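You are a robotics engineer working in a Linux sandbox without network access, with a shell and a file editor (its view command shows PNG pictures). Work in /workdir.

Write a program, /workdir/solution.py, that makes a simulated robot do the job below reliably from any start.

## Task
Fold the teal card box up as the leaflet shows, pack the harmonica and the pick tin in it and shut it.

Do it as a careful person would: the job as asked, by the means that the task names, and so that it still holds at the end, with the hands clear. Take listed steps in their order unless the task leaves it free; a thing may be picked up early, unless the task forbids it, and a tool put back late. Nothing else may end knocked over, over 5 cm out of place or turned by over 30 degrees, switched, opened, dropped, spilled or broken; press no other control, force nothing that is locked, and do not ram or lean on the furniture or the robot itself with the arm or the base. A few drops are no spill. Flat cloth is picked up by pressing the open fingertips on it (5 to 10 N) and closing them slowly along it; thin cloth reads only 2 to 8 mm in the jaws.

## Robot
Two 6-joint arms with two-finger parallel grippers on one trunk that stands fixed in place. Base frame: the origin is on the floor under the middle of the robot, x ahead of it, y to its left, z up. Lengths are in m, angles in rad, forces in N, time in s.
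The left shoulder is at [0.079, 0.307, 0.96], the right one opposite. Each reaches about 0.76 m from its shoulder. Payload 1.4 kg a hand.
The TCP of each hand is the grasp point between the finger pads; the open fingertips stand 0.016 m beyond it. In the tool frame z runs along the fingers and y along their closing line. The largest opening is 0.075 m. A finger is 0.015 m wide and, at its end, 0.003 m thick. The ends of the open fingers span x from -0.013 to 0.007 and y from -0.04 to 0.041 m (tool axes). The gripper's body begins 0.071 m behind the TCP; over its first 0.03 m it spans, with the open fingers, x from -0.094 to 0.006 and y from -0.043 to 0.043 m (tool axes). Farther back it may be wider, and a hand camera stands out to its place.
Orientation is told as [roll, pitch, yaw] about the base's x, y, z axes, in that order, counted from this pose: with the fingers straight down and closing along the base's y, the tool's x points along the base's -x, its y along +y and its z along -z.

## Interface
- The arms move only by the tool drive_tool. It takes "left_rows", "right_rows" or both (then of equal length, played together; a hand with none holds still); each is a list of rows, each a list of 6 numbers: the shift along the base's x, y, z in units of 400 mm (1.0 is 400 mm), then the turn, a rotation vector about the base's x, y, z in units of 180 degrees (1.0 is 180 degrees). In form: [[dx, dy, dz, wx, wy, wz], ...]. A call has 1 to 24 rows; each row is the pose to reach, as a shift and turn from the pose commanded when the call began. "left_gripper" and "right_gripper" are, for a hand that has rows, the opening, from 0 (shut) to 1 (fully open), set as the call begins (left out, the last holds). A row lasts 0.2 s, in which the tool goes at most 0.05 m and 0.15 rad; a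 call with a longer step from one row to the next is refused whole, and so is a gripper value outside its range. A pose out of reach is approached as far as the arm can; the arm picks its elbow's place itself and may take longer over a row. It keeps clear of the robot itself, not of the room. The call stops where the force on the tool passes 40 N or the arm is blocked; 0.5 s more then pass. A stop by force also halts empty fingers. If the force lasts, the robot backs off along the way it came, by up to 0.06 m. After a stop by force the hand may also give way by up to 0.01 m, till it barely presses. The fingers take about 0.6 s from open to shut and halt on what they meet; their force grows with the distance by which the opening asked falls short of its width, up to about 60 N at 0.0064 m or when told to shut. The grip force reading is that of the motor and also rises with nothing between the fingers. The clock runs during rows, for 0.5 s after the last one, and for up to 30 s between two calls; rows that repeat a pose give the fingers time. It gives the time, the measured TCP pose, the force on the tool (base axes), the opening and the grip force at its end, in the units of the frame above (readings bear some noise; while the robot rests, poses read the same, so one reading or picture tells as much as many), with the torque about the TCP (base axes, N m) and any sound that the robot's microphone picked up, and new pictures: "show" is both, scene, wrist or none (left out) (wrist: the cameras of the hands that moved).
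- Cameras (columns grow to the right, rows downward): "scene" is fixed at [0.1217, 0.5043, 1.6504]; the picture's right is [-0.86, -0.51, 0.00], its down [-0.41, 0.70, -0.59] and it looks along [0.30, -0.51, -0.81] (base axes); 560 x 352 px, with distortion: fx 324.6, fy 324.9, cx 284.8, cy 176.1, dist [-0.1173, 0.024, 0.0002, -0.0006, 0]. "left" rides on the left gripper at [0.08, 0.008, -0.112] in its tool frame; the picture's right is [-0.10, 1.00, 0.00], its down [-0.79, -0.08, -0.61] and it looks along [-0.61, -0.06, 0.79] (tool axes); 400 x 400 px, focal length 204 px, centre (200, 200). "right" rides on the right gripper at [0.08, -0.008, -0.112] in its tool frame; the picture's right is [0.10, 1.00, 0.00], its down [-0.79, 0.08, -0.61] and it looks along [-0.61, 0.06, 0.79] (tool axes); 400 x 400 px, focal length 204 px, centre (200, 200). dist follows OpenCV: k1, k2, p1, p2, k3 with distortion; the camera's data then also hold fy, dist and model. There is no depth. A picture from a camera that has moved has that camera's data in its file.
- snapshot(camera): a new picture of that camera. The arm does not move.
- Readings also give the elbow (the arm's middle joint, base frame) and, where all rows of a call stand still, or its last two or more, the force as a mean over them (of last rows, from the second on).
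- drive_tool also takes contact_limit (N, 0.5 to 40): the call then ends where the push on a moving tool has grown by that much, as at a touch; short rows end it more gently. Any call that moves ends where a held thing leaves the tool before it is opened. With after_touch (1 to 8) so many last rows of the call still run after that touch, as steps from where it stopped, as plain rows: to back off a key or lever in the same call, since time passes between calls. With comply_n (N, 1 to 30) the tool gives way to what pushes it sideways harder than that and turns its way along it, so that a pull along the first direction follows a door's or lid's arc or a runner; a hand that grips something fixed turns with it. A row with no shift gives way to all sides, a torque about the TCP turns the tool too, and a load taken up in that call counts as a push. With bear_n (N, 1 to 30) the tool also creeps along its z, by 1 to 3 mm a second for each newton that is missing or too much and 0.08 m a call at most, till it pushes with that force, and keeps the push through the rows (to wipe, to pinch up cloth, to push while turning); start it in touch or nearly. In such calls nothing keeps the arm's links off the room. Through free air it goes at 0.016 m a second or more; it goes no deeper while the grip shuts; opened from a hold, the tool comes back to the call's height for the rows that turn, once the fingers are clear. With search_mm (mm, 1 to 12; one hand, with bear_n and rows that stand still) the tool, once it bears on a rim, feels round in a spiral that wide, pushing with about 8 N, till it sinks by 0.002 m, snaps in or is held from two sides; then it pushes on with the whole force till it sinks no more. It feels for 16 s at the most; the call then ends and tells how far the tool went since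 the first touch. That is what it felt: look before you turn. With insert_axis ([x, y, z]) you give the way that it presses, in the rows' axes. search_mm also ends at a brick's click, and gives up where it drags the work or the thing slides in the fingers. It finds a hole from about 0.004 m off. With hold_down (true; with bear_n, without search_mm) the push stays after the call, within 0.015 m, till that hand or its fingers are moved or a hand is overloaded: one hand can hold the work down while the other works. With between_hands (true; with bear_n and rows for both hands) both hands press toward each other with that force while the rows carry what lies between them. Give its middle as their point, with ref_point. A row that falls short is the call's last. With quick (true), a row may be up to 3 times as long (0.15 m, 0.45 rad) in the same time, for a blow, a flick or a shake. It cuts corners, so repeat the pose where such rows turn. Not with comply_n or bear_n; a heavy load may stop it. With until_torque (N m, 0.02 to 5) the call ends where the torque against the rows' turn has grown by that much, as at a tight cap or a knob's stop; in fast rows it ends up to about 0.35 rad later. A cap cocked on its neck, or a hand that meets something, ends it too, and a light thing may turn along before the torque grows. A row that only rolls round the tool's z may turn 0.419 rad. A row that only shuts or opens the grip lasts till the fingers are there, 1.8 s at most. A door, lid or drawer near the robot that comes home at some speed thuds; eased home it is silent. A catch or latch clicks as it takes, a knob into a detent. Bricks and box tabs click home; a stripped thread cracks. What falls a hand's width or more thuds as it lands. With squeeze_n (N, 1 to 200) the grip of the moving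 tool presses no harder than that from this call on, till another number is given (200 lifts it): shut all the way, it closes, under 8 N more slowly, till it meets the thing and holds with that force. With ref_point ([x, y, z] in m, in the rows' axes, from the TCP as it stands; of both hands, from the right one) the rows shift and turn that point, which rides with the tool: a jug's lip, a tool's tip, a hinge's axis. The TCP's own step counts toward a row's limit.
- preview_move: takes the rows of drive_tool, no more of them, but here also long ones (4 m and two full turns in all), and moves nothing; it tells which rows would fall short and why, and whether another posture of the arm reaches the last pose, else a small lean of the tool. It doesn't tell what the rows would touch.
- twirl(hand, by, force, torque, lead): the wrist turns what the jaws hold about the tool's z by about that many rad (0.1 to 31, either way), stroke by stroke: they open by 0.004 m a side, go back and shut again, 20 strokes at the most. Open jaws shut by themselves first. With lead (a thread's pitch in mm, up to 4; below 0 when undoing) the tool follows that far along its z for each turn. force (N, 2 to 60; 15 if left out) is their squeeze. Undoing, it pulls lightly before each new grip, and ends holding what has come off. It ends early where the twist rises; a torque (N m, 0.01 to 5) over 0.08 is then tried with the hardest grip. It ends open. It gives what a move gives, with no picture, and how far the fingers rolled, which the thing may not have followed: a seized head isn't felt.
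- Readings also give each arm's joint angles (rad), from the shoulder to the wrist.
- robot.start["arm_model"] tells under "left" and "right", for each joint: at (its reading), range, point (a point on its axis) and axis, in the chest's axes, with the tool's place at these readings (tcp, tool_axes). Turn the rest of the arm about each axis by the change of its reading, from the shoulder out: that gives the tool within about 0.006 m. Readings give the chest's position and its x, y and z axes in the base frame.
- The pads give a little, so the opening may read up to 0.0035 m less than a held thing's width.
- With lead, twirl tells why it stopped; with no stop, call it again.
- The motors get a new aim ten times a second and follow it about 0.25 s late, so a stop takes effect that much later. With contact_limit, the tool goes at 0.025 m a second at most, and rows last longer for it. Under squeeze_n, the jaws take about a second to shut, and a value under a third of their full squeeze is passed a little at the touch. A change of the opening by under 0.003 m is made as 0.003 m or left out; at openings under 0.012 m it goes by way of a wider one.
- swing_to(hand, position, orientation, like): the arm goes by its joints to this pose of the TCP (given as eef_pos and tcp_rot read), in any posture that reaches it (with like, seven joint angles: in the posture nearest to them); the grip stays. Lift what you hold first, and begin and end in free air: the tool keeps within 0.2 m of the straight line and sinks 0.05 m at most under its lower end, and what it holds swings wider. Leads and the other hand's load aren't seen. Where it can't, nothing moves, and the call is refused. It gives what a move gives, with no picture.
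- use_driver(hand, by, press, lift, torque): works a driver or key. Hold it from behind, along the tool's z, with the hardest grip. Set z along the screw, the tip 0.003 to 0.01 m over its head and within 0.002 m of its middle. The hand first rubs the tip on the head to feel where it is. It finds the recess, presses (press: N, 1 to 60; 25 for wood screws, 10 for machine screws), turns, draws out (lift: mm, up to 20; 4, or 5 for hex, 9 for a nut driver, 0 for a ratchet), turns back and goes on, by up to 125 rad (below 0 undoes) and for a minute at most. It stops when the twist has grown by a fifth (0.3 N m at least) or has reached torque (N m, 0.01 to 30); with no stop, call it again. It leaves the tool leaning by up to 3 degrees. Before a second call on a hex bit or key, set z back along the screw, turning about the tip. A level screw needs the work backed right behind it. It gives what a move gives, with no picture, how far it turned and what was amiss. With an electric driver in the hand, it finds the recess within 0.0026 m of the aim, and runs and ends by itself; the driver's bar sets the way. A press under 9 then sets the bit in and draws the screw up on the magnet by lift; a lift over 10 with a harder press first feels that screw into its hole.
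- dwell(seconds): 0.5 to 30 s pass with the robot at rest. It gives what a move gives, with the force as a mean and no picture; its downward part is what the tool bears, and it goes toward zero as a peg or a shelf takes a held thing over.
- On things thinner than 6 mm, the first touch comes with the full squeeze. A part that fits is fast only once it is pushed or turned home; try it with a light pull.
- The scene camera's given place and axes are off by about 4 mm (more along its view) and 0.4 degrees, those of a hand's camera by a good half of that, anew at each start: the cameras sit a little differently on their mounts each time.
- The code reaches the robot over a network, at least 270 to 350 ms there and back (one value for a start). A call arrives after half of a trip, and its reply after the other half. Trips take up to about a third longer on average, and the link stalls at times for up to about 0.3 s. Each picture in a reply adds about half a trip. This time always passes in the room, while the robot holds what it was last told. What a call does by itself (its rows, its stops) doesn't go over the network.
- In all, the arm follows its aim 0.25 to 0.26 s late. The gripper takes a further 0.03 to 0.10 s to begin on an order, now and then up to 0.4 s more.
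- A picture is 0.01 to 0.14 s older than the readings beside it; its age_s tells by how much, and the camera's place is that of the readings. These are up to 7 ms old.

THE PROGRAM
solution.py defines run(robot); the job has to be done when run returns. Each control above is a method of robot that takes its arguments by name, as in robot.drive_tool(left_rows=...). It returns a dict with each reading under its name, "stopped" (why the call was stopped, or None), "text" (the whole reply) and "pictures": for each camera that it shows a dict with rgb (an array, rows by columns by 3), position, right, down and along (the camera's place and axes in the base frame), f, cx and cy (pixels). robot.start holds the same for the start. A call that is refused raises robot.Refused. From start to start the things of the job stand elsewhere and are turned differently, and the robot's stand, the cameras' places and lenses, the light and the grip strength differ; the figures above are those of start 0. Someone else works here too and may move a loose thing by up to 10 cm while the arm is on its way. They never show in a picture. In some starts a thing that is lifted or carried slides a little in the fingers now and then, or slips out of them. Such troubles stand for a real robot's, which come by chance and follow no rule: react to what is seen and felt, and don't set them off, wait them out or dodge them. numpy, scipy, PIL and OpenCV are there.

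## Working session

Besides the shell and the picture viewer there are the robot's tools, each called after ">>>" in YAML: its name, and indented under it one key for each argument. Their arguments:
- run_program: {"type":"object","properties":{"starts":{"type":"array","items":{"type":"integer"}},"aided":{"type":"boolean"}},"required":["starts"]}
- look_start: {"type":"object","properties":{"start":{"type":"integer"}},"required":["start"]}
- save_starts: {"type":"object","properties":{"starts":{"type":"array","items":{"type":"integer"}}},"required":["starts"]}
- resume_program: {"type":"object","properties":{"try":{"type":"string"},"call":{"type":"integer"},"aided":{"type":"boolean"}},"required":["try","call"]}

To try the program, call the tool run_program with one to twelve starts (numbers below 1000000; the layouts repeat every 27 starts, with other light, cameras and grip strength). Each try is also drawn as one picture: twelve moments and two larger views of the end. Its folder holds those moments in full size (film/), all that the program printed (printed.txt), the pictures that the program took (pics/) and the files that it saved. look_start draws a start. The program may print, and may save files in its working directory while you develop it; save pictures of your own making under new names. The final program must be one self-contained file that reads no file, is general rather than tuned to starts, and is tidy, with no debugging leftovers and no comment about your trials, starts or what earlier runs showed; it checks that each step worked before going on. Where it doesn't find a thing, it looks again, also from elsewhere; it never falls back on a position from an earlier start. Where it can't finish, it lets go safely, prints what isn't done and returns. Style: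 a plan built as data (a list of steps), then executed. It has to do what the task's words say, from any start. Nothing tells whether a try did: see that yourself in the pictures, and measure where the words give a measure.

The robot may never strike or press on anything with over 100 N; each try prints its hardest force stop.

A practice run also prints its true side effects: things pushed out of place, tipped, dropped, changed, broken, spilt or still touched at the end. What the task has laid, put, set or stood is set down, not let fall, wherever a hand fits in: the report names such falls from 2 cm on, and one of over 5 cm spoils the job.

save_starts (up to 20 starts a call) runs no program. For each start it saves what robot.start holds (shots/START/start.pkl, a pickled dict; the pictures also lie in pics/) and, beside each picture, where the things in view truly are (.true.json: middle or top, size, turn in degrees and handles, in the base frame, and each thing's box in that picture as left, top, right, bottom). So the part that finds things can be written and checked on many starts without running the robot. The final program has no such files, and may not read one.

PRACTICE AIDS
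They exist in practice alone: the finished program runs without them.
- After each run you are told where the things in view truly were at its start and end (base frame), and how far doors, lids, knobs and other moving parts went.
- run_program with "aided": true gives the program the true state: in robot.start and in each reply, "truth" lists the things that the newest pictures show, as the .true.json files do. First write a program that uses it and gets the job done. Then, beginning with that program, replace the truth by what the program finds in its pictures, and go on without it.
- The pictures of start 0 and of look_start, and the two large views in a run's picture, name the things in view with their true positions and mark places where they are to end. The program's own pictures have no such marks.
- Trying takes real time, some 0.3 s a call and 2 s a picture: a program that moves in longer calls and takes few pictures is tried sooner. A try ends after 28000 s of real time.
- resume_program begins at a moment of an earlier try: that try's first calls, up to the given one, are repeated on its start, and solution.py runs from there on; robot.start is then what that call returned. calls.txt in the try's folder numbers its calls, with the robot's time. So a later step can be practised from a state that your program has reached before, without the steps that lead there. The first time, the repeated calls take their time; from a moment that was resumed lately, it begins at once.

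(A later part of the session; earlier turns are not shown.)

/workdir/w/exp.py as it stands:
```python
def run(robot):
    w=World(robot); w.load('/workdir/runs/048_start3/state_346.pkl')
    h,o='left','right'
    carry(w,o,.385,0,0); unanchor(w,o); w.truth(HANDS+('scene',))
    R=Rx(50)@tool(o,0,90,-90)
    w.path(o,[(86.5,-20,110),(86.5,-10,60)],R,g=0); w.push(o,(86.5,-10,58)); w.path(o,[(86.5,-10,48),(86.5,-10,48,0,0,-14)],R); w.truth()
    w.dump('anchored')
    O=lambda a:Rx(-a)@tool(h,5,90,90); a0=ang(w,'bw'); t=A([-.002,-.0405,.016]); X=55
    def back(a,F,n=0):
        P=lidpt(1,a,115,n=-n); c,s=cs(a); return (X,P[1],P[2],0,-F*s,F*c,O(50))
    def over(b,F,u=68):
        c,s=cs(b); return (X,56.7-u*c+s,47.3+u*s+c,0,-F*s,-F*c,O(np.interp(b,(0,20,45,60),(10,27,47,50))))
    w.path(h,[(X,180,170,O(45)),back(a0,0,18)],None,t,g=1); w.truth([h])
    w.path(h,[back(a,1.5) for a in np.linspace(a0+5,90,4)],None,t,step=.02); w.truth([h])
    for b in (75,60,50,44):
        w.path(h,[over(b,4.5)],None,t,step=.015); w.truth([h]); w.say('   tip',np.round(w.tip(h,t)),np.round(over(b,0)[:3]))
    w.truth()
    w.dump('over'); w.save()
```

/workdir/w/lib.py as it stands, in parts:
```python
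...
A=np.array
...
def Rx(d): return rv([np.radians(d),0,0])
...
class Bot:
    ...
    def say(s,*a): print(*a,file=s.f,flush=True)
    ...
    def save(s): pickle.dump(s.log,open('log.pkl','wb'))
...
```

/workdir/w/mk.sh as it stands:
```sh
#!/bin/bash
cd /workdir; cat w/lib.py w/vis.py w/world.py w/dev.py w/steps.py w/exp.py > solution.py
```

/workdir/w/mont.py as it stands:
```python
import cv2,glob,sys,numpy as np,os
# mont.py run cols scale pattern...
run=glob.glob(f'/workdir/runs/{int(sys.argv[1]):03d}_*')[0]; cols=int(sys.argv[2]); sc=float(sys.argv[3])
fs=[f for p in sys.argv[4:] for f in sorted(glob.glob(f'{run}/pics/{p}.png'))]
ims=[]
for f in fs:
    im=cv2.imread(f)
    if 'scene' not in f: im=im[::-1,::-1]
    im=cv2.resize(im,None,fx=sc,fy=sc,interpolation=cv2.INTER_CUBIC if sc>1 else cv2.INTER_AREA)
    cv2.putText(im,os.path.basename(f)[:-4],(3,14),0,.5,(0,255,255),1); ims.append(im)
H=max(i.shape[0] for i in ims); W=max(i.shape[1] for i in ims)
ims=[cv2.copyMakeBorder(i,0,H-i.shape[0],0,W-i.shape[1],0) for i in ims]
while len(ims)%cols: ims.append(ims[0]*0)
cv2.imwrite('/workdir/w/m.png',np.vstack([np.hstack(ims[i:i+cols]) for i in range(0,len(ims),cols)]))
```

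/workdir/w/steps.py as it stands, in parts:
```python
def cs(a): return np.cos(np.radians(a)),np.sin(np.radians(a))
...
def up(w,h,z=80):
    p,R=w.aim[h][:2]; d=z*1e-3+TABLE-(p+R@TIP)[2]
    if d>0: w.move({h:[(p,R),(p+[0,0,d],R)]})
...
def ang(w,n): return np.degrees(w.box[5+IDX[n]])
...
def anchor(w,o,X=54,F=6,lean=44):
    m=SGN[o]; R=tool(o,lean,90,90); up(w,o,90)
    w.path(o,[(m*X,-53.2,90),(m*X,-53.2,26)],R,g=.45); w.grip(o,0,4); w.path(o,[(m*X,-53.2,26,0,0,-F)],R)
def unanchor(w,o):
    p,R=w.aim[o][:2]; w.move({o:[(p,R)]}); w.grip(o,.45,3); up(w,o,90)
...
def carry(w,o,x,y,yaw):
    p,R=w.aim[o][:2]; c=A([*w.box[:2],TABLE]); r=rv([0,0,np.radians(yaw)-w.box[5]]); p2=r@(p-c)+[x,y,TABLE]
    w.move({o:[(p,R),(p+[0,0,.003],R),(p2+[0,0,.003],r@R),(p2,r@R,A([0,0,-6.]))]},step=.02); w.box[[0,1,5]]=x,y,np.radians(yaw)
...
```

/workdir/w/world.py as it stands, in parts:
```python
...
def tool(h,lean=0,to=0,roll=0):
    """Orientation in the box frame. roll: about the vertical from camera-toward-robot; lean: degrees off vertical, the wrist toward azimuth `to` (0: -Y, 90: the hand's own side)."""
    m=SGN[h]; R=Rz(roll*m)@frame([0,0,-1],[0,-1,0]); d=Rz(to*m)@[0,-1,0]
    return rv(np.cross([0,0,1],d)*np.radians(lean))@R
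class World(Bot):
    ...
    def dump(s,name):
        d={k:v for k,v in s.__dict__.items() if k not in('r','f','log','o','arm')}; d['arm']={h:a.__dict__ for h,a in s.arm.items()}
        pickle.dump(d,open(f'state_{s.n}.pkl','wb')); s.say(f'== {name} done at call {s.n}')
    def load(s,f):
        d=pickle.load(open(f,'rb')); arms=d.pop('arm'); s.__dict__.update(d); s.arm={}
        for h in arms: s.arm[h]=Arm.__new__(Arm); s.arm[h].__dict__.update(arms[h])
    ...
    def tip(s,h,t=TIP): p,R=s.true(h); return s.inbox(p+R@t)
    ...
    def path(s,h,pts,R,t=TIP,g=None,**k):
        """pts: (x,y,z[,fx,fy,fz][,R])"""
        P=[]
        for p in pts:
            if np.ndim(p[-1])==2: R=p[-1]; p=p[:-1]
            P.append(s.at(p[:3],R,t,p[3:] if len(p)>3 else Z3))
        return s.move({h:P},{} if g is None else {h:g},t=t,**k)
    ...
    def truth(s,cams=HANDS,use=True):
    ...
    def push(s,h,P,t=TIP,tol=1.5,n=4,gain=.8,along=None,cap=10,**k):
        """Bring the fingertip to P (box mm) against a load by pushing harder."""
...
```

>>> resume_program:
  try: "048_start3"
  call: 346
  aided: true

```text
start 3: the program crashed; ended at 564 s after 1 calls; force stops 0; side effects: gift box front is still touched; gift box inner is still touched; picture: runs/049_start3/film.png
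truly, at the start (base frame, m): teal card box middle [0.485, -0.059, 0.751], turned -90.0 degrees; harmonica middle [0.492, 0.273, 0.76], turned 141.0 degrees; teal card box inside top [0.487, -0.059, 0.753], turned -90.0 degrees; pick tin middle [0.522, -0.254, 0.759], turned -83.0 degrees; teal card box right front ear middle [0.402, -0.168, 0.751], turned to -0.0 degrees (shut 90.0, open 0.0); red plug middle [0.612, -0.483, 0.757], turned 90.0 degrees; red plug middle [0.612, -0.441, 0.757], turned 90.0 degrees; green plug middle [0.612, -0.524, 0.757], turned 90.0 degrees; green plug middle [0.612, -0.566, 0.757], turned 90.0 degrees
truly, at the end (base frame, m): teal card box middle [0.396, 0.0, 0.752], turned 0.0 degrees; harmonica middle [0.492, 0.273, 0.76], turned 141.0 degrees; teal card box inside top [0.396, 0.002, 0.754], turned 0.0 degrees; pick tin middle [0.522, -0.254, 0.759], turned -83.0 degrees; teal card box left front ear middle [0.338, -0.053, 0.776], turned to 89.6 degrees (shut 90.0, open 0.0); teal card box left side middle [0.309, 0.0, 0.776], turned to 89.3 degrees (shut 90.0, open 0.0); teal card box wall top middle [0.396, -0.053, 0.799], turned to 90.4 degrees (shut 90.0, open 0.0); teal card box inner wall middle [0.396, -0.05, 0.776], turned to 90.2 degrees (shut 90.0, open 0.0); teal card box front wall middle [0.396, -0.056, 0.776], turned to 89.5 degrees (shut 90.0, open 0.0); teal card box lid flap middle [0.396, 0.162, 0.874], turned to 58.5 degrees (shut 90.0, open 0.0); teal card box left back ear middle [0.335, 0.055, 0.776], turned to 85.8 degrees (shut 90.0, open 0.0); teal card box lid middle [0.396, 0.129, 0.82], turned to 0.3 degrees (shut 90.0, open 0.0); teal card box back wall middle [0.396, 0.074, 0.768], turned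 to 43.6 degrees (shut 90.0, open 0.0); teal card box right lid wing middle [0.48, 0.119, 0.833], turned to 82.6 degrees (shut 90.0, open 0.0); teal card box left lid wing middle [0.312, 0.119, 0.834], turned to 83.4 degrees (shut 90.0, open 0.0); teal card box right side middle [0.481, 0.0, 0.775], turned to 91.6 degrees (shut 90.0, open 0.0)
truly, parts that move: teal card box right front ear turns from 90 (shut) to 0 (open) degrees: -0 at the start, -0 to -0 on the way, -0 at the end; teal card box right side turns from 90 (shut) to 0 (open) degrees: 91.6 at the start, 91.6 to 91.6 on the way, 91.6 at the end; teal card box wall top turns from 90 (shut) to 0 (open) degrees: 90.4 at the start, 90.4 to 90.4 on the way, 90.4 at the end; teal card box inner wall turns from 90 (shut) to 0 (open) degrees: 88.8 at the start, 88.8 to 90.2 on the way, 90.2 at the end; teal card box front wall turns from 90 (shut) to 0 (open) degrees: 89.4 at the start, 89.4 to 89.5 on the way, 89.5 at the end; teal card box lid flap turns from 90 (shut) to 0 (open) degrees: 58.5 at the start, 58.5 to 58.5 on the way, 58.5 at the end; teal card box back wall turns from 90 (shut) to 0 (open) degrees: 44.1 at the start, 43.6 to 44.1 on the way, 43.6 at the end; teal card box left front ear turns from 90 (shut) to 0 (open) degrees: 89.6 at the start, 89.6 to 89.6 on the way, 89.6 at the end
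Traceback (most recent call last):
  File "solution.py", line 639, in run
    carry(w,o,.385,0,0); unanchor(w,o); w.truth(HANDS+('scene',))
    ~~~~~^^^^^^^^^^^^^^
  File "solution.py", line 583, in carry
    w.move({o:[(p,R),(p+[0,0,.003],R),(p2+[0,0,.003],r@R),(p2,r@R,A([0,0,-6.]))]},step=.02); w.box[[0,1,5]]=x,y,np.radians(yaw)
    ~~~~~~^^^^^^^^^^^^^^^^^^^^^^^^^^^^^^^^^^^^^^^^^^^^^^^^^^^^^^^^^^^^^^^^^^^^^^^^^^^^^^^^^
  File "solution.py", line 448, in move
    return _move(s,paths,grip,**k)
  File "solution.py", line 353, in move
    return s.rows({h:s.toread(h,v+[v[-1]]*hold) for h,v in out.items()},grip,**k)
           ~~~~~~^^^^^^^^^^^^^^^^^^^^^^^^^^^^^^^^^^^^^^^^^^^^^^^^^^^^^^^^^^^^^^^^
  File "solution.py", line 82, in rows
    if 'out of reach' in o['text']: s.save(); raise RuntimeError('stopped')
                                              ^^^^^^^^^^^^^^^^^^^^^^^^^^^^^
RuntimeError: stopped
```

```bash
cd /workdir && w/L; python3 w/mont.py 49 4 .8 '*left' '*right'
```

```text
/workdir/runs/049_start3
  !! body right 2 [ 0.18 -0.05  0.8 ] [ 0.15 -0.05  0.98]
  !! body right 3 [ 0.18 -0.05  0.8 ] [ 0.15 -0.05  0.98]
#347 r -97,-58,37 e 28,18,22 F 0,1,-1 w8.8  right hand out of reach, approached as far as the arm can: row 5 (row 5: the arm would meet the robot's body; short by 0.011 m and 0.0 rad)
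    return _move(s,paths,grip,**k)
  File "solution.py", line 353, in move
    return s.rows({h:s.toread(h,v+[v[-1]]*hold) for h,v in out.items()},grip,**k)
           ~~~~~~^^^^^^^^^^^^^^^^^^^^^^^^^^^^^^^^^^^^^^^^^^^^^^^^^^^^^^^^^^^^^^^^
  File "solution.py", line 82, in rows
    if 'out of reach' in o['text']: s.save(); raise RuntimeError('stopped')
                                              ^^^^^^^^^^^^^^^^^^^^^^^^^^^^^
RuntimeError: stopped
```

```bash
cd /workdir && sed -i 's/carry(w,o,.385,0,0); unanchor(w,o)/w.aim[o]=w.aim[o][:2]; w.move({o:[w.aim[o]]}); carry(w,o,.418,-.03,0); unanchor(w,o)/; s/p2,r@R,A(\[0,0,-6.\]))/p2,r@R)/' w/exp.py w/steps.py && w/mk.sh
```

```text
(no output)
```

>>> resume_program:
  try: "048_start3"
  call: 346
  aided: true

```text
start 3: the program ran to its end; ended at 597 s after 30 calls; force stops 0; side effects: gift box lid is still touched; gift box right side is still touched; picture: runs/050_start3/film.png
truly, at the start (base frame, m): teal card box middle [0.485, -0.059, 0.751], turned -90.0 degrees; harmonica middle [0.492, 0.273, 0.76], turned 141.0 degrees; teal card box inside top [0.487, -0.059, 0.753], turned -90.0 degrees; pick tin middle [0.522, -0.254, 0.759], turned -83.0 degrees; teal card box right front ear middle [0.402, -0.168, 0.751], turned to -0.0 degrees (shut 90.0, open 0.0); red plug middle [0.612, -0.483, 0.757], turned 90.0 degrees; red plug middle [0.612, -0.441, 0.757], turned 90.0 degrees; green plug middle [0.612, -0.524, 0.757], turned 90.0 degrees; green plug middle [0.612, -0.566, 0.757], turned 90.0 degrees
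truly, at the end (base frame, m): teal card box middle [0.418, -0.032, 0.751], turned 1.0 degrees; teal card box inside top [0.418, -0.03, 0.753], turned 1.0 degrees; pick tin middle [0.522, -0.254, 0.759], turned -83.0 degrees; teal card box right lid wing middle [0.502, -0.023, 0.828], turned to 82.5 degrees (shut 90.0, open 0.0); teal card box right side middle [0.504, -0.031, 0.775], turned to 91.6 degrees (shut 90.0, open 0.0); teal card box lid middle [0.418, -0.01, 0.837], turned to 41.2 degrees (shut 90.0, open 0.0); teal card box right back ear middle [0.477, 0.022, 0.774], turned to 90.1 degrees (shut 90.0, open 0.0); teal card box back wall middle [0.418, 0.025, 0.775], turned to 90.6 degrees (shut 90.0, open 0.0); teal card box wall top middle [0.419, -0.085, 0.799], turned to 89.6 degrees (shut 90.0, open 0.0); teal card box front wall middle [0.419, -0.088, 0.775], turned to 89.4 degrees (shut 90.0, open 0.0); teal card box lid flap middle [0.418, -0.063, 0.872], turned to 58.7 degrees (shut 90.0, open 0.0); red plug middle [0.612, -0.441, 0.757], turned 90.0 degrees; box leaflet middle [0.923, -0.022, 0.883], turned -89.0 degrees; orange t-shirt middle [0.735, 0.369, 0.784], its own corners (two of the hem, then the upper outer ends) [[0.814, 0.373, 0.751], [0.744, 0.361, 0.751], [0.681, 0.464, 0.751], [0.788, 0.307, 0.751]], the middle of its top edge [0.654, 0.381, 0.76], 17% lying open; red plug middle [0.612, -0.483, 0.757], turned 90.0 degrees
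truly, parts that move: teal card box right front ear turns from 90 (shut) to 0 (open) degrees: -0 at the start, -0 to -0 on the way, -0 at the end; teal card box left front ear turns from 90 (shut) to 0 (open) degrees: 89.6 at the start, 89.6 to 89.6 on the way, 89.6 at the end; teal card box left side turns from 90 (shut) to 0 (open) degrees: 89.3 at the start, 89.2 to 89.3 on the way, 89.2 at the end; teal card box wall top turns from 90 (shut) to 0 (open) degrees: 90.4 at the start, 89.6 to 90.4 on the way, 89.6 at the end; teal card box inner wall turns from 90 (shut) to 0 (open) degrees: 90.2 at the start, 89.6 to 90.2 on the way, 89.6 at the end; teal card box front wall turns from 90 (shut) to 0 (open) degrees: 89.5 at the start, 89.4 to 89.5 on the way, 89.4 at the end; teal card box lid flap turns from 90 (shut) to 0 (open) degrees: 58.5 at the start, 58.5 to 58.7 on the way, 58.7 at the end; teal card box left back ear turns from 90 (shut) to 0 (open) degrees: 85.8 at the start, 85.7 to 85.8 on the way, 85.7 at the end
```

```bash
cd /workdir && w/L; python3 w/mont.py 50 4 .8 '*left' '*right'
```

```text
/workdir/runs/050_start3
#347 r -56,-52,36 e -0,1,0 F 1,2,-0 w8.8 
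  !! body right 2 [ 0.21 -0.08  0.8 ] [ 0.19 -0.08  0.98]
  !! body right 3 [ 0.21 -0.08  0.8 ] [ 0.19 -0.08  0.98]
#348 r -74,-90,36 e 0,0,-0 F 1,1,1 w8.8 
  !! body right 0 [ 0.21 -0.08  0.8 ] [ 0.19 -0.08  0.98]
#349 r -56,-53,36 e 0,0,-0 F 0,0,-0 w8.8 
  !! body right 0 [ 0.21 -0.08  0.8 ] [ 0.19 -0.08  0.98]
#350 r -56,-53,36 e -0,0,-0 F -0,1,-0 w33.8 
  !! body right 0 [ 0.21 -0.08  0.8 ] [ 0.19 -0.08  0.98]
  !! body right 1 [ 0.21 -0.08  0.85] [ 0.19 -0.08  1.03]
#351 r -56,-54,88 e 0,-1,-1 F 1,0,-3 w33.8 
   T lfe=90 wt=90 lf=58 ls=89 iw=90 fw=89 lbe=86 llw=83 bw=44 rlw=83 rs=92 ([0.418, -0.03, 0.751], 0.0, 0)
#355 r 90,-11,61 e 3,-1,1 F -7,-2,2 w0.0 
#356 r 85,-10,57 e 2,-0,-0 F 8,1,-2 w0.0 
#357 r 85,-10,56 e 0,-1,-2 F 5,0,-0 w0.0 
#358 r 85,-10,55 e -1,-0,-5 F -7,-1,-0 w0.0 
#359 r 88,-11,59 e -0,-1,-4 F -8,-1,0 w0.0 
#360 r 87,-13,42 e 23,26,69 F -6,-2,15 w0.0 
   T rs=92 rbe=88 wt=90 lf=58 iw=90 fw=89 bw=44 rlw=83 lfe=90 llw=83 lbe=86 ([0.418, -0.03, 0.752], 0.0, 0)
== anchored done at call 362
#363 l 52,181,35 e -3,3,-0 F 1,1,2 w75.0 
   T rs=92 rbe=88 wt=90 rlw=83 fw=89 lf=59 bw=44 llw=83 ([0.418, -0.031, 0.752], 0.0, 0)
#365 l 50,83,81 e -3,6,-6 F -6,2,-0 w75.0 
   T rs=92 l=4 rlw=83 rbe=90 wt=90 bw=88 fw=89 lf=59 llw=83 ([0.418, -0.031, 0.752], 0.0, 0)
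#367 l 48,61,85 e -1,7,0 F -1,3,1 w74.9 
   T rs=92 l=16 rlw=83 rbe=90 bw=91 wt=90 fw=89 lf=59 llw=83 ([0.418, -0.031, 0.752], 0.0, 0)
   tip [ 47.  36. 117.] [ 55.  40. 113.]
#369 l 49,46,78 e 1,5,7 F -2,3,3 w75.0 
   T rs=92 rlw=83 l=29 rbe=90 bw=91 wt=90 fw=89 lf=59 llw=83 ([0.418, -0.031, 0.752], 0.0, 0)
   tip [ 48.  21. 110.] [ 55.  24. 107.]
#371 l 49,37,72 e 2,2,11 F -1,2,3 w75.0 
   T rlw=83 rs=92 l=38 rbe=90 bw=90 wt=90 fw=89 lf=59 llw=83 ([0.418, -0.031, 0.751], 0.0, 0)
   tip [ 48.  10. 103.] [ 55.  14. 100.]
#373 l 49,34,70 e 2,3,14 F -9,6,5 w75.0 
   T rlw=83 rs=92 l=41 rbe=90 bw=91 wt=90 fw=89 lf=59 llw=83 ([0.418, -0.031, 0.752], 0.0, 0)
   tip [ 48.   7. 100.] [55.  8. 95.]
   T rlw=82 rs=92 l=41 rbe=90 bw=91 wt=90 fw=89 lf=59 llw=83 ([0.418, -0.031, 0.751], 1.0, 0)
== over done at call 376
```

```bash
cd /workdir && cat > w/exp.py <<'E'
def run(robot):
    w=World(robot); w.load('/workdir/runs/050_start3/state_376.pkl')
    h,o='left','right'
    O=lambda a:Rx(-a)@tool(h,5,90,90); a0=ang(w,'bw'); t=A([-.002,-.0405,.016]); X=52
    def over(b,H,V,u=73):
        c,s=cs(b); return (X,56.7-u*c+s,47.3+u*s+c,0,-H,-V,O(np.interp(b,(0,20,45,60),(10,27,47,50))))
    def show(): w.truth([h]); w.say('   tip',np.round(w.tip(h,t)))
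    w.path(h,[over(48,1,5)],None,t,step=.015); show()
    R=Rx(50)@tool(o,0,90,-90)
    w.path(o,[(86.5,-10,48),(88,-20,58),(110,-70,85)],R); show(); w.truth([o])
    for b in (42,35,28):
        w.path(h,[over(b,.5,4.5)],None,t,step=.015); show()
    w.truth([o])
    w.dump('over'); w.save()
E
w/mk.sh
```

```text
(no output)
```

>>> resume_program:
  try: "050_start3"
  call: 376
  aided: true

```text
start 3: the program ran to its end; ended at 607 s after 12 calls; force stops 0; side effects: gift box lid is still touched; picture: runs/051_start3/film.png
truly, at the start (base frame, m): teal card box middle [0.485, -0.059, 0.751], turned -90.0 degrees; harmonica middle [0.492, 0.273, 0.76], turned 141.0 degrees; teal card box inside top [0.487, -0.059, 0.753], turned -90.0 degrees; pick tin middle [0.522, -0.254, 0.759], turned -83.0 degrees; teal card box right front ear middle [0.402, -0.168, 0.751], turned to -0.0 degrees (shut 90.0, open 0.0); red plug middle [0.612, -0.483, 0.757], turned 90.0 degrees; red plug middle [0.612, -0.441, 0.757], turned 90.0 degrees; green plug middle [0.612, -0.524, 0.757], turned 90.0 degrees; green plug middle [0.612, -0.566, 0.757], turned 90.0 degrees
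truly, at the end (base frame, m): teal card box middle [0.38, -0.14, 0.751], turned -27.0 degrees; harmonica middle [0.492, 0.273, 0.76], turned 141.0 degrees; teal card box inside top [0.38, -0.139, 0.753], turned -27.0 degrees; pick tin middle [0.522, -0.254, 0.759], turned -83.0 degrees; teal card box right lid wing middle [0.495, -0.099, 0.844], turned to 82.1 degrees (shut 90.0, open 0.0); teal card box lid middle [0.426, -0.048, 0.837], turned to 20.9 degrees (shut 90.0, open 0.0); teal card box back wall middle [0.412, -0.076, 0.77], turned to 50.3 degrees (shut 90.0, open 0.0); teal card box right back ear middle [0.457, -0.119, 0.774], turned to 88.2 degrees (shut 90.0, open 0.0); teal card box lid flap middle [0.428, -0.044, 0.9], turned to 58.7 degrees (shut 90.0, open 0.0); teal card box right side middle [0.456, -0.179, 0.775], turned to 91.6 degrees (shut 90.0, open 0.0); teal card box left lid wing middle [0.344, -0.024, 0.844], turned to 83.4 degrees (shut 90.0, open 0.0); teal card box left side middle [0.302, -0.101, 0.775], turned to 89.2 degrees (shut 90.0, open 0.0); teal card box wall top middle [0.356, -0.188, 0.799], turned to 89.6 degrees (shut 90.0, open 0.0); teal card box inner wall middle [0.357, -0.185, 0.775], turned to 89.6 degrees (shut 90.0, open 0.0); red plug middle [0.612, -0.441, 0.757], turned 90.0 degrees; red plug middle [0.612, -0.483, 0.757], turned 90.0 degrees
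truly, parts that move: teal card box right front ear turns from 90 (shut) to 0 (open) degrees: -0 at the start, -0 to -0 on the way, -0 at the end; teal card box left front ear turns from 90 (shut) to 0 (open) degrees: 89.6 at the start, 89.6 to 89.6 on the way, 89.6 at the end; teal card box left side turns from 90 (shut) to 0 (open) degrees: 89.3 at the start, 89.2 to 89.3 on the way, 89.2 at the end; teal card box wall top turns from 90 (shut) to 0 (open) degrees: 90.4 at the start, 89.6 to 90.4 on the way, 89.6 at the end; teal card box inner wall turns from 90 (shut) to 0 (open) degrees: 90.2 at the start, 89.6 to 90.2 on the way, 89.6 at the end; teal card box front wall turns from 90 (shut) to 0 (open) degrees: 89.5 at the start, 89.4 to 89.5 on the way, 89.4 at the end; teal card box lid flap turns from 90 (shut) to 0 (open) degrees: 58.5 at the start, 58.5 to 58.7 on the way, 58.7 at the end; teal card box left back ear turns from 90 (shut) to 0 (open) degrees: 85.8 at the start, 85.7 to 90.1 on the way, 86.3 at the end
```

```bash
cd /workdir && w/L; python3 w/mont.py 51 4 .8 '*left' '*right'
```

```text
/workdir/runs/051_start3
#377 l 48,37,67 e 6,-7,20 F 1,0,3 w75.0 
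   T rlw=82 rs=92 l=41 rbe=90 bw=90 wt=90 fw=89 lf=59 lbe=90 llw=83 ([0.418, -0.032, 0.751], 1.0, 0)
   tip [48. 11. 98.]
#379 r 109,-68,84 e -1,2,-1 F -9,1,0 w0.0 
   T l=41 rlw=82 rbe=90 bw=90 rs=92 lf=59 wt=90 lbe=90 fw=89 llw=83 ([0.418, -0.032, 0.751], 1.0, 0)
   tip [48. 11. 97.]
   T l=41 rlw=82 rbe=90 bw=90 rs=92 lf=59 wt=90 lbe=90 fw=89 llw=83 ([0.418, -0.032, 0.751], 1.0, 0)
#382 l 48,38,63 e 5,-3,18 F -3,2,3 w75.0 
   T rbe=90 l=41 rlw=82 bw=90 rs=92 lf=59 lbe=90 wt=90 fw=89 llw=83 ([0.418, -0.038, 0.751], -1.0, 0)
   tip [47. 17. 92.]
#384 l 48,35,56 e 5,-3,14 F 7,-1,1 w75.0 
   T rbe=90 rlw=82 bw=90 l=41 rs=92 lbe=90 lf=59 wt=90 fw=89 llw=83 ([0.416, -0.057, 0.751], -5.0, 0)
   tip [48. 26. 81.]
#386 l 40,36,36 e -3,1,-1 F -0,1,-1 w75.0 
   T rlw=82 l=21 bw=50 rbe=88 lf=59 rs=92 lbe=86 llw=83 wt=90 fw=89 ([0.38, -0.14, 0.751], -27.0, 0)
   tip [ 31. 107.  57.]
   T rlw=82 l=21 bw=50 rbe=88 lf=59 rs=92 lbe=86 llw=83 wt=90 ([0.38, -0.14, 0.751], -27.0, 0)
== over done at call 388
```

View /workdir/w/m.png

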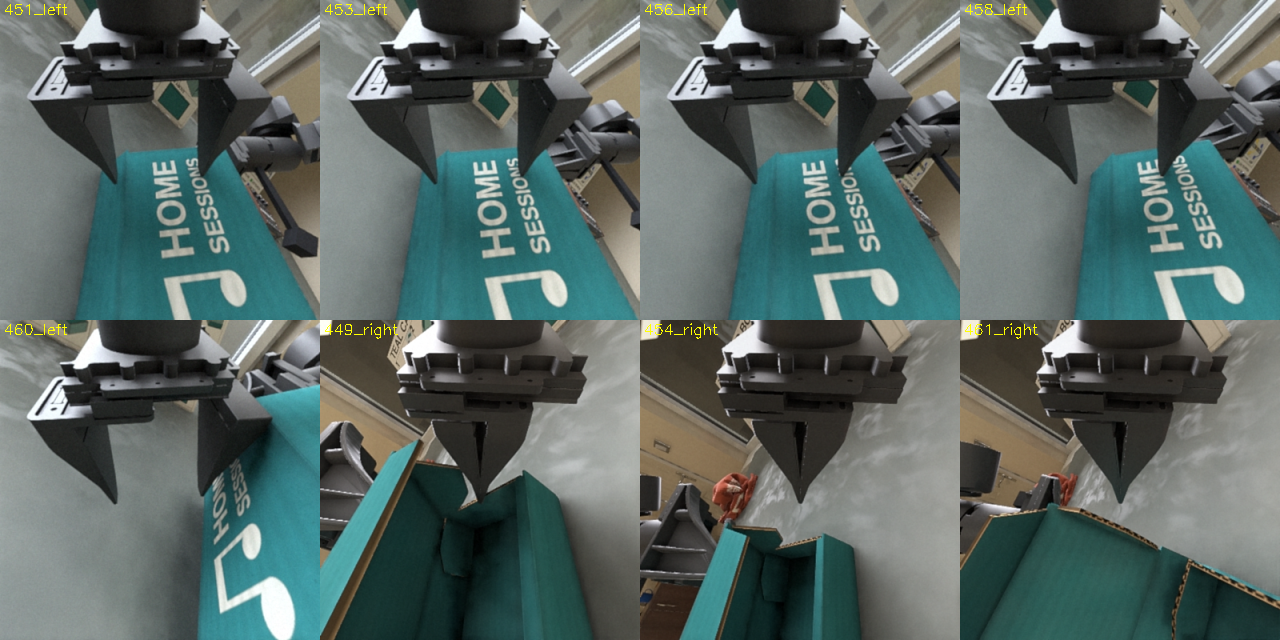

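```bash
cd /workdir && cat > w/exp.py <<'E'
def run(robot):
    w=World(robot); w.load('/workdir/runs/050_start3/state_376.pkl')
    h,o='left','right'
    O=lambda a:Rx(-a)@tool(h,5,90,90); a0=ang(w,'bw'); t=A([-.002,-.0405,.016]); X=52
    def over(b,H,V,u=73):
        c,s=cs(b); return (X,56.7-u*c+s,47.3+u*s+c,0,-H,-V,O(np.interp(b,(0,20,45,60),(10,27,47,50))))
    def show(): w.truth([h]); w.say('   tip',np.round(w.tip(h,t)))
    R=Rx(50)@tool(o,0,90,-90)
    w.path(h,[over(56,2,2)],None,t,step=.015); show()
    w.path(o,[(86.5,-10,48),(100,-20,62),(104,2,64)],R); show()
    w.path(o,[(84,2,64,-2,0,0)],R); show()
    w.path(h,[over(44,1.5,4.5)],None,t,step=.015); show()
    w.path(o,[(104,2,64),(110,-70,85)],R); show(); w.truth([o])
    for b in (35,28):
        w.path(h,[over(b,.5,4.5)],None,t,step=.015); show()
    w.truth([o])
    w.dump('over'); w.save()
E
cat > w/exp.py <<'E'
def run(robot):
    w=World(robot); w.load('/workdir/runs/050_start3/state_376.pkl')
    h,o='left','right'
    O=lambda a:Rx(-a)@tool(h,5,90,90); a0=ang(w,'bw'); t=A([-.002,-.0405,.016]); X=52
    def over(b,H,V,u=73):
        c,s=cs(b); return (X,56.7-u*c+s,47.3+u*s+c,0,-H,-V,O(np.interp(b,(0,20,45,60),(10,27,47,50))))
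    def show(): w.truth([h]); w.say('   tip',np.round(w.tip(h,t)))
    R=Rx(50)@tool(o,0,90,-90)
    w.path(h,[over(54,2.5,2.5)],None,t,step=.015); show()
    for F in (3,5,7):
        w.path(o,[(86.5,-10,48,F,0,-14)],R); show()
        if ang(w,'rs')<90: break
    w.path(h,[over(42,2,4.5)],None,t,step=.015); show()
    w.path(o,[(86.5,-10,48),(88,-20,58),(110,-70,85)],R); show(); w.truth([o])
    if ang(w,'l')>43:
      for b in (35,28):
        w.path(h,[over(b,.5,4.5)],None,t,step=.015); show()
    w.truth([o])
    w.dump('over'); w.save()
E
w/mk.sh
```

```text
(no output)
```

>>> resume_program:
  try: "050_start3"
  call: 376
  aided: true

```text
start 3: the program ran to its end; ended at 606 s after 10 calls; force stops 0; side effects: gift box lid is still touched; picture: runs/052_start3/film.png
truly, at the start (base frame, m): teal card box middle [0.485, -0.059, 0.751], turned -90.0 degrees; harmonica middle [0.492, 0.273, 0.76], turned 141.0 degrees; teal card box inside top [0.487, -0.059, 0.753], turned -90.0 degrees; pick tin middle [0.522, -0.254, 0.759], turned -83.0 degrees; teal card box right front ear middle [0.402, -0.168, 0.751], turned to -0.0 degrees (shut 90.0, open 0.0); red plug middle [0.612, -0.483, 0.757], turned 90.0 degrees; red plug middle [0.612, -0.441, 0.757], turned 90.0 degrees; green plug middle [0.612, -0.524, 0.757], turned 90.0 degrees; green plug middle [0.612, -0.566, 0.757], turned 90.0 degrees
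truly, at the end (base frame, m): teal card box middle [0.417, -0.038, 0.751], turned -1.0 degrees; harmonica middle [0.492, 0.273, 0.76], turned 141.0 degrees; pick tin middle [0.522, -0.254, 0.759], turned -83.0 degrees; teal card box lid middle [0.417, -0.016, 0.837], turned to 40.5 degrees (shut 90.0, open 0.0); teal card box right back ear middle [0.478, 0.014, 0.775], turned to 90.0 degrees (shut 90.0, open 0.0); teal card box right lid wing middle [0.502, -0.032, 0.828], turned to 81.7 degrees (shut 90.0, open 0.0); teal card box back wall middle [0.418, 0.018, 0.775], turned to 90.5 degrees (shut 90.0, open 0.0); teal card box right side middle [0.504, -0.04, 0.775], turned to 89.8 degrees (shut 90.0, open 0.0); teal card box lid flap middle [0.416, -0.068, 0.873], turned to 58.7 degrees (shut 90.0, open 0.0); teal card box wall top middle [0.416, -0.092, 0.799], turned to 89.6 degrees (shut 90.0, open 0.0); teal card box front wall middle [0.416, -0.095, 0.775], turned to 89.4 degrees (shut 90.0, open 0.0); red plug middle [0.612, -0.441, 0.757], turned 90.0 degrees; red plug middle [0.612, -0.483, 0.757], turned 90.0 degrees; box leaflet middle [0.923, -0.022, 0.883], turned -89.0 degrees; red patch lead middle [0.741, -0.462, 0.753]; green plug middle [0.612, -0.524, 0.757], turned 90.0 degrees
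truly, parts that move: teal card box right front ear turns from 90 (shut) to 0 (open) degrees: -0 at the start, -0 to -0 on the way, -0 at the end; teal card box right lid wing turns from 90 (shut) to 0 (open) degrees: 82.5 at the start, 81.7 to 82.5 on the way, 81.7 at the end; teal card box right side turns from 90 (shut) to 0 (open) degrees: 91.6 at the start, 89.8 to 91.6 on the way, 89.8 at the end; teal card box lid turns from 90 (shut) to 0 (open) degrees: 41.2 at the start, 39.2 to 41.5 on the way, 40.5 at the end; teal card box right back ear turns from 90 (shut) to 0 (open) degrees: 90.1 at the start, 90 to 90.1 on the way, 90 at the end; teal card box back wall turns from 90 (shut) to 0 (open) degrees: 90.6 at the start, 90.5 to 90.6 on the way, 90.5 at the end; teal card box wall top turns from 90 (shut) to 0 (open) degrees: 89.6 at the start, 89.6 to 89.6 on the way, 89.6 at the end; teal card box front wall turns from 90 (shut) to 0 (open) degrees: 89.4 at the start, 89.4 to 89.4 on the way, 89.4 at the end
```

```bash
cd /workdir && w/L; python3 w/mont.py 52 3 1 '*right'
```

```text
/workdir/runs/052_start3
#377 l 49,38,71 e 3,0,3 F 8,-2,-1 w75.0 
   T rlw=82 rs=92 l=40 rbe=90 bw=90 wt=90 fw=89 lf=59 ([0.418, -0.032, 0.751], 1.0, 0)
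   tip [ 48.  13. 102.]
#379 r 96,-14,43 e 13,28,67 F -10,-1,14 w0.0 
   T rlw=82 rs=90 l=39 rbe=90 bw=90 wt=90 lf=59 fw=89 ([0.418, -0.032, 0.752], 1.0, 0)
   tip [ 46.  12. 101.]
#381 l 46,37,68 e 3,3,20 F -1,5,2 w75.0 
   T rlw=82 rs=90 l=42 rbe=90 bw=91 wt=90 lf=59 fw=89 ([0.418, -0.032, 0.751], 1.0, 0)
   tip [45.  9. 97.]
  !! hands 25 0 [31. 28. 11.]
#383 r 111,-69,85 e 1,1,0 F -13,1,1 w0.0 
   T l=40 rbe=90 rlw=82 bw=90 rs=90 lf=59 wt=90 fw=89 ([0.417, -0.038, 0.751], -1.0, 0)
   tip [44. 14. 95.]
   T l=40 rbe=90 rlw=82 bw=90 rs=90 lf=59 wt=90 fw=89 ([0.417, -0.038, 0.751], -1.0, 0)
   T l=40 rbe=90 rlw=82 bw=90 rs=90 lf=59 wt=90 fw=89 ([0.417, -0.038, 0.751], -1.0, 0)
== over done at call 386
```

```bash
cd /workdir && python3 - <<'E'
import cv2,glob
fs=sorted(glob.glob('runs/052_start3/pics/*right.png')); im=cv2.imread(fs[-1])[::-1,::-1]
im=cv2.resize(im[150:400,0:300],None,fx=3.2,fy=3.2,interpolation=cv2.INTER_CUBIC); im=cv2.convertScaleAbs(im,alpha=1.7)
cv2.imwrite('w/m.png',im)
E
```

```text
(no output)
```

View /workdir/w/m.png

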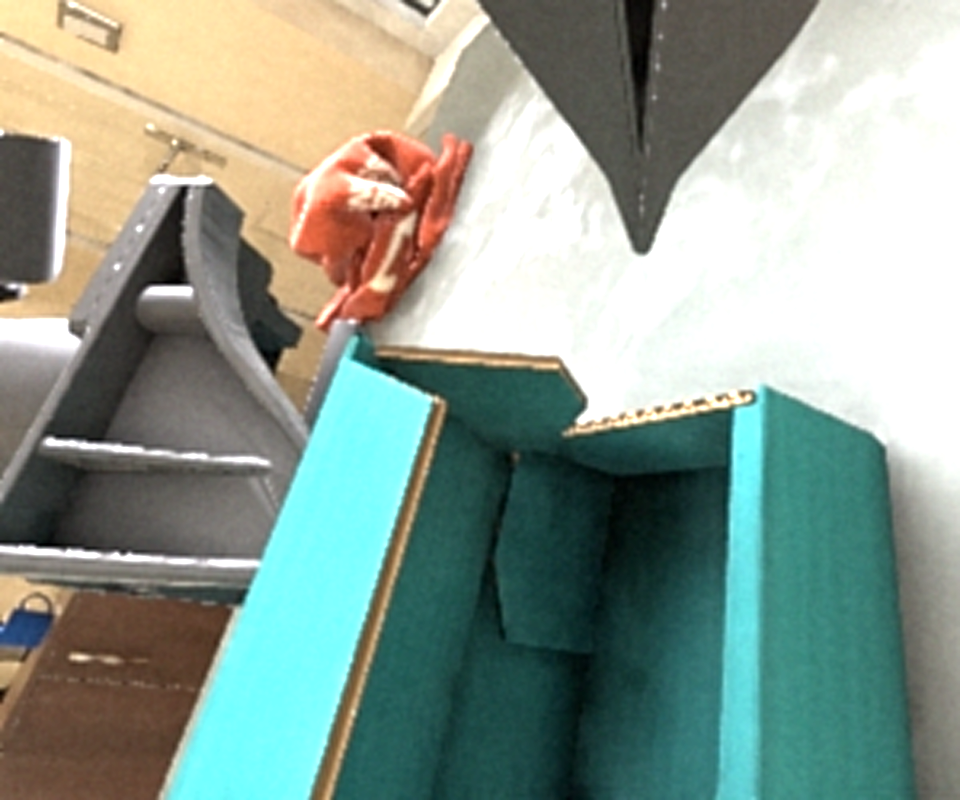

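```bash
cd /workdir && w/L 043 70; w/L 042 50 | head -60; tail -22 runs/043_start3/solution.py
```

```text
/workdir/runs/043_start3
#254 r 109,37,113 e -1,3,2 F 0,-3,-0 w22.3 
#255 r 109,46,113 e -0,4,2 F -1,-2,-1 w6.6 
   T rlw=4 ls=89 wt=91 fw=90 iw=89 lbe=90 rs=90 rbe=90 l=6 bw=90 ([0.397, -0.041, 0.752], -86.0, 1)
== raised done at call 256
#257 r 111,55,114 e -0,4,1 F -1,-3,-0 w6.6 
  !! hands 20 5 [-152.  -11.  -91.]
#258 r 70,36,114 e 6,7,2 F 3,-2,-0 w6.2 
   T rlw=115 ls=89 wt=91 fw=90 l=2 lf=-5 rbe=89 lbe=89 rs=90 bw=84 ([0.396, -0.042, 0.752], -87.0, 1)
  !! hands 24 0 [-114.   61. -123.]
#260 r 59,45,114 e 2,6,1 F 6,-6,-2 w6.8 
   T rlw=140 ls=89 l=3 wt=91 fw=90 iw=89 lf=-11 rbe=89 lbe=89 bw=84 rs=90 ([0.396, -0.042, 0.752], -87.0, 1)
  !! hands 24 0 [-114.   61. -123.]
#262 r 59,45,115 e 2,6,1 F 2,-1,0 w6.8 
   T rlw=140 ls=89 l=3 wt=91 fw=90 iw=89 lf=-11 rbe=89 lbe=89 bw=84 rs=90 ([0.396, -0.042, 0.752], -87.0, 1)
  !! hands 20 0 [-158.   -7.  -90.]
#264 r 85,22,109 e 1,-1,-2 F -1,-1,-2 w9.6 
   T ls=89 wt=91 fw=90 rs=90 lbe=86 rbe=86 rlw=83 rfe=90 bw=42 ([0.396, -0.042, 0.752], -87.0, 0)
#266 r 84,40,116 e -0,-1,2 F 1,-2,-1 w22.6 
#267 r 84,97,168 e 1,-1,1 F 1,-7,-2 w37.6 
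   T ls=89 wt=91 fw=90 rlw=83 lbe=86 bw=42 rs=90 rbe=86 ([0.396, -0.042, 0.751], -87.0, 0)
== wing done at call 268
#269 l -53,-57,29 e 0,0,3 F -2,-1,-1 w8.7 
#270 l -52,-56,29 e 1,1,3 F 0,1,-0 w33.7 
#271 l -55,-56,86 e -1,1,-4 F 2,0,-4 w33.7 
#272 l -127,17,150 e 3,-3,-0 F 0,2,-1 w33.7 
#273 r 120,-30,149 e -0,0,-1 F 0,5,1 w37.6 
   T rs=90 ls=89 lbe=86 wt=90 rbe=86 rlw=83 iw=89 fw=89 bw=42 ([0.396, -0.042, 0.751], -86.0, 0)
#276 r 56,-52,27 e 2,1,1 F -0,-0,5 w33.6 
#277 r 56,-52,27 e 2,1,1 F -1,-1,-0 w8.7 
#278 r 57,-53,26 e -9,14,16 F 1,2,10 w8.7 
   T rs=90 wt=91 iw=90 fw=90 rbe=86 bw=42 ls=89 lbe=86 rlw=83 ([0.397, -0.043, 0.752], -86.0, 0)
#281 l -108,139,73 e 1,-0,3 F 1,3,2 w59.7 
   T rs=90 wt=91 iw=90 fw=90 rbe=86 lbe=86 bw=42 ls=89 rlw=83 ([0.396, -0.043, 0.752], -86.0, 0)
#283 l -112,19,109 e -1,7,-1 F -2,-4,-2 w59.8 
   T llw=4 rs=90 wt=91 iw=90 fw=90 rbe=90 ls=89 rlw=83 lbe=90 l=5 bw=90 ([0.396, -0.043, 0.752], -86.0, 1)
#285 l -109,29,114 e 1,3,3 F -3,-6,-1 w40.8 
#286 l -109,39,114 e 2,4,3 F -4,-7,-2 w22.9 
#287 l -109,47,114 e 1,5,3 F -1,-1,-0 w7.9 
   T llw=3 rs=90 wt=91 iw=90 fw=90 rbe=90 rlw=83 lbe=89 ls=89 l=6 bw=88 ([0.396, -0.043, 0.752], -86.0, 1)
#289 l -109,54,114 e 2,2,2 F -0,-2,-0 w5.9 
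  !! hands 16 5 [-144.   15.  -87.]
#290 l -70,36,115 e -5,6,2 F -5,-2,-1 w6.2 
   T llw=119 rs=90 wt=91 fw=90 l=2 lf=-8 lbe=89 rbe=89 ls=89 rlw=83 bw=83 ([0.395, -0.043, 0.753], -86.0, 1)
  !! hands 21 0 [-110.  -48. -121.]
  !! reach left [-48.  42. 128.] 8.4 [0.74 1.   0.72 1.55 1.98 1.94]
#292 l -62,44,115 e -5,4,2 F -5,-4,-2 w6.6 
   T llw=140 rs=90 l=2 wt=91 iw=90 fw=90 lf=-12 lbe=89 rbe=89 bw=83 ls=89 rlw=83 ([0.395, -0.043, 0.753], -85.0, 1)
  !! hands 21 0 [-110.  -48. -121.]
  !! reach left [-47.  43. 128.] 8.4 [0.74 1.   0.72 1.55 1.98 1.94]
  !! reach left [-47.  43. 128.] 8.4 [0.74 1.   0.72 1.55 1.98 1.94]
  !! reach left [-47.  43. 128.] 8.4 [0.74 1.   0.72 1.55 1.98 1.94]
  !! reach left [-47.  43. 128.] 8.4 [0.74 1.   0.72 1.55 1.98 1.94]
  !! reach left [-47.  43. 128.] 8.4 [0.74 1.   0.72 1.55 1.98 1.94]
  !! reach left [-47.  43. 128.] 8.4 [0.74 1.   0.72 1.55 1.98 1.94]
  !! reach left [-47.  43. 128.] 8.4 [0.74 1.   0.72 1.55 1.98 1.94]
  !! reach left [-47.  43. 128.] 8.4 [0.74 1.   0.72 1.55 1.98 1.94]
  !! reach left [-47.  43. 128.] 8.4 [0.74 1.   0.72 1.55 1.98 1.94]
  !! reach left [-47.  43. 128.] 8.4 [0.74 1.   0.72 1.55 1.98 1.94]
  !! reach left [-47.  43. 128.] 8.4 [0.74 1.   0.72 1.55 1.98 1.94]
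  !! reach left [-47.  43. 128.] 8.4 [0.74 1.   0.72 1.55 1.98 1.94]
  !! reach left [-47.  43. 128.] 8.4 [0.74 1.   0.72 1.55 1.98 1.94]
#294 l -61,46,116 e -5,5,2 F -3,-1,-1 w6.6 
   T llw=141 rs=90 l=2 wt=91 iw=90 fw=90 lf=-12 lbe=89 rbe=89 bw=83 ls=89 rlw=83 ([0.395, -0.043, 0.753], -85.0, 1)
  !! hands 17 0 [-144.   17.  -88.]
#296 l -85,21,109 e -1,-2,-3 F 6,5,1 w9.3 
   T rs=90 wt=91 fw=90 ls=89 lbe=86 rbe=86 llw=84 lfe=90 bw=44 rlw=83 ([0.395, -0.043, 0.752], -85.0, 1)
#298 l -86,41,116 e -2,-0,1 F -6,-5,-1 w22.3 
#299 l -85,93,169 e -1,-4,2 F 1,-0,-0 w37.3 
   T rs=90 wt=91 fw=90 llw=84 rbe=86 bw=44 ls=89 lbe=86 rlw=83 ([0.395, -0.043, 0.752], -86.0, 1)
== wing2 done at call 300
/workdir/runs/042_start3
#242 r 130,-1,121 e -0,-1,1 F -1,-6,-1 w30.0 
#243 l -89,-31,110 e 1,-1,-0 F 2,2,-1 w30.1 
#244 l -49,-52,24 e 0,1,4 F -3,-4,3 w34.1 
#245 l -50,-52,24 e 0,1,4 F 0,-1,2 w8.8 
#246 l -50,-53,23 e 25,18,27 F -2,-2,11 w8.8 
   T wt=91 fw=90 iw=89 ls=89 lbe=85 rfe=90 rs=90 bw=26 rbe=84 ([0.397, -0.041, 0.751], -86.0, 0)
== anchored done at call 248
#249 r 110,161,43 e 1,2,3 F -0,9,0 w60.0 
   T wt=91 fw=90 iw=89 ls=89 lbe=85 rbe=84 bw=26 rs=90 ([0.397, -0.041, 0.751], -86.0, 0)
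#251 r 110,117,80 e 4,8,-0 F 1,-6,-0 w60.2 
   T wt=91 fw=90 iw=89 ls=89 lbe=86 rbe=86 l=4 rs=90 bw=45 ([0.397, -0.041, 0.752], -86.0, 0)
    tip [110. 147.  80.]
#253 r 110,59,110 e 2,12,2 F -0,9,0 w60.2 
   T rlw=3 wt=91 fw=90 iw=89 ls=89 lbe=88 rbe=88 rs=90 l=8 bw=71 ([0.397, -0.041, 0.752], -86.0, 0)
    tip [110.  89. 109.]
#255 r 110,19,112 e 0,8,1 F 1,5,1 w60.1 
   T rlw=4 wt=91 fw=90 iw=89 ls=89 lbe=90 rs=90 rbe=90 bw=89 l=8 ([0.397, -0.041, 0.752], -86.0, 0)
    tip [110.  49. 112.]
#257 r 111,29,114 e 1,5,3 F -1,0,-0 w41.2 
#258 r 110,39,114 e 1,5,3 F 1,-3,0 w22.3 
#259 r 109,47,114 e -0,5,2 F 0,-1,0 w6.6 
   T rlw=4 wt=91 fw=90 iw=89 ls=89 lbe=90 rs=90 rbe=90 l=6 bw=89 ([0.397, -0.042, 0.752], -86.0, 1)
== raised done at call 260
#261 r 108,56,114 e -1,5,2 F 1,-3,-1 w6.6 
#262 r 101,41,112 e 1,11,0 F 0,4,0 w5.9 
   T rlw=41 wt=91 fw=90 iw=89 ls=89 lbe=89 rs=90 l=3 rbe=89 bw=87 ([0.396, -0.042, 0.752], -86.0, 1)
#264 r 86,33,113 e 3,8,1 F 3,0,-1 w5.7 
   T rlw=81 wt=91 fw=90 ls=89 l=2 lf=-4 rs=90 lbe=89 rbe=89 bw=87 ([0.396, -0.042, 0.752], -86.0, 1)
#266 r 69,37,114 e 3,6,2 F 4,-5,-2 w6.5 
   T rlw=117 wt=91 fw=90 ls=89 l=2 lf=-7 rbe=89 lbe=89 rs=90 bw=85 ([0.396, -0.042, 0.752], -86.0, 1)
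  !! hands 12 0 [ -87.   43. -166.]
#268 r 63,41,115 e 4,2,2 F 1,-1,1 w6.6  right hand out of reach, approached as far as the arm can: row 3 (row 3: the arm would meet the other arm; short by 0.004 m and 0.105 rad)
           ~~~~~~^^^^^^^^^^^^^^^^^^^^^^^^^^^^^^^^^^^^^^^^^^
  File "solution.py", line 448, in move
    return _move(s,paths,grip,**k)
  File "solution.py", line 353, in move
    return s.rows({h:s.toread(h,v+[v[-1]]*hold) for h,v in out.items()},grip,**k)
           ~~~~~~^^^^^^^^^^^^^^^^^^^^^^^^^^^^^^^^^^^^^^^^^^^^^^^^^^^^^^^^^^^^^^^^
  File "solution.py", line 82, in rows
    if 'out of reach' in o['text']: s.save(); raise RuntimeError('stopped')
    w.path(h,[hook(a0,0,-45,14),hook(a0,0,18,14)],None,t,g=g); w.truth([h])
    w.path(h,[hook(a,np.interp(a,(45,75),(3,2))) for a in np.linspace(a0+5,90,5)],None,t,step=.02); w.truth([h])
    for g in (.55,.3,.1): w.path(h,[hook(90,1.5)],None,T(g),g=g)
    w.truth([h])
def wingpose(h,psi,a=89,dz=0,lean=25):
    m=SGN[h]; P=lidpt(m,a,114+dz,29,psi); return (*P,0,-1,0,Rz(-m*psi)@tool(h,lean,90,90))
def wing(w,h,end=154):
    w.path(h,[wingpose(h,0)],None,g=.07); 
    for seq in ((25,50,70,90,110,130),(end,)):
        w.path(h,[wingpose(h,v) for v in seq],None); w.truth([h])
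    w.grip(h,0,12); w.truth([h])
    w.path(h,[wingpose(h,v) for v in np.linspace(end,88,4)[1:]],None,g=.12); w.truth([h])
    w.path(h,[wingpose(h,88,80)],None,g=.3); w.path(h,[wingpose(h,88,65,10),wingpose(h,88,65,60)],None,g=.5); w.truth([h])
def run(robot):
    w=World(robot); w.load('/workdir/runs/041_start3/state_241.pkl')
    w.path('right',[(130,0,120)],tool('right',35,80,45)); w.path('left',[(-90,-30,110)],tool('left',30,80,45))
    anchor(w,'left'); w.truth(); w.dump('anchored')
    raise_lid(w,'right'); w.dump('raised')
    wing(w,'right'); w.dump('wing')
    unanchor(w,'left'); w.path('left',[(-130,20,150)],tool('left',35,90,90)); w.path('right',[(120,-30,150)],tool('right',35,90,70)); w.truth()
    anchor(w,'right'); w.truth(); raise_lid(w,'left'); wing(w,'left'); w.dump('wing2')
    w.save()
```

```bash
cd /workdir && cat >> w/steps.py <<'E'
def wing_press(w,h,end=156):
    m=SGN[h]; o=OTHER[h]; a=ang(w,'bw'); O=lambda l:tool(h,l,78,0); Y=168
    up(w,h,110); w.path(h,[(m*170,Y,100),(m*150,Y,45),(m*108,Y,5)],O(45),g=0); w.truth([h])
    Ro=tool(o,27,55,0); up(w,o,110)
    def on(a,dz=0,F=0): c,s=cs(a); return m*5,56.7+85*c,85*s+dz+1,0,0,-F
    w.path(o,[on(a,70),on(a,5),on(a/2,0,2),on(0,0,5),on(0,0,17)],Ro,g=0); w.truth(use=False); w.say('  hold',np.round(w.tip(o)))
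    def arc(a,r,F,l): c,s=cs(a); return m*(82+r*c),Y,r*s+2,-m*F*s,0,F*c,O(l)
    w.path(h,[arc(a,30,4,l) for a,l in ((30,45),(60,42),(90,38))],None,step=.02); w.truth([h],use=False); w.say('  tip',np.round(w.tip(h)))
    w.path(h,[arc(a,30,F,35) for a,F in ((115,4),(135,5),(end-6,6))],None,step=.02,hold=2); w.truth([h],use=False); w.say('  tip',np.round(w.tip(h)))
    w.push(h,arc(end-6,30,0,0)[:3],along=(0,0,-1),cap=14); w.truth([h],use=False); w.say('  tip',np.round(w.tip(h)))
    w.path(h,[arc(a,33,0,35) for a in (140,110,80)]+[(m*110,Y,60),(m*130,Y-20,110)],O(35))
    w.path(o,[on(0),on(a/2),on(a,5),on(a,70)],Ro); w.truth()
E
cat > w/exp.py <<'E'
def run(robot):
    w=World(robot); w.load('/workdir/runs/041_start3/state_241.pkl')
    w.path('right',[(130,0,120)],tool('right',35,80,45)); w.path('left',[(-90,-30,110)],tool('left',30,80,45))
    anchor(w,'left',F=0); carry(w,'left',.36,0,-90); unanchor(w,'left'); w.path('left',[(-90,30,130)],tool('left',30,80,20)); w.truth(); w.dump('placed')
    wing_press(w,'right'); w.dump('wing')
    wing_press(w,'left'); w.dump('wing2')
    w.save()
E
w/mk.sh
```

```text
(no output)
```

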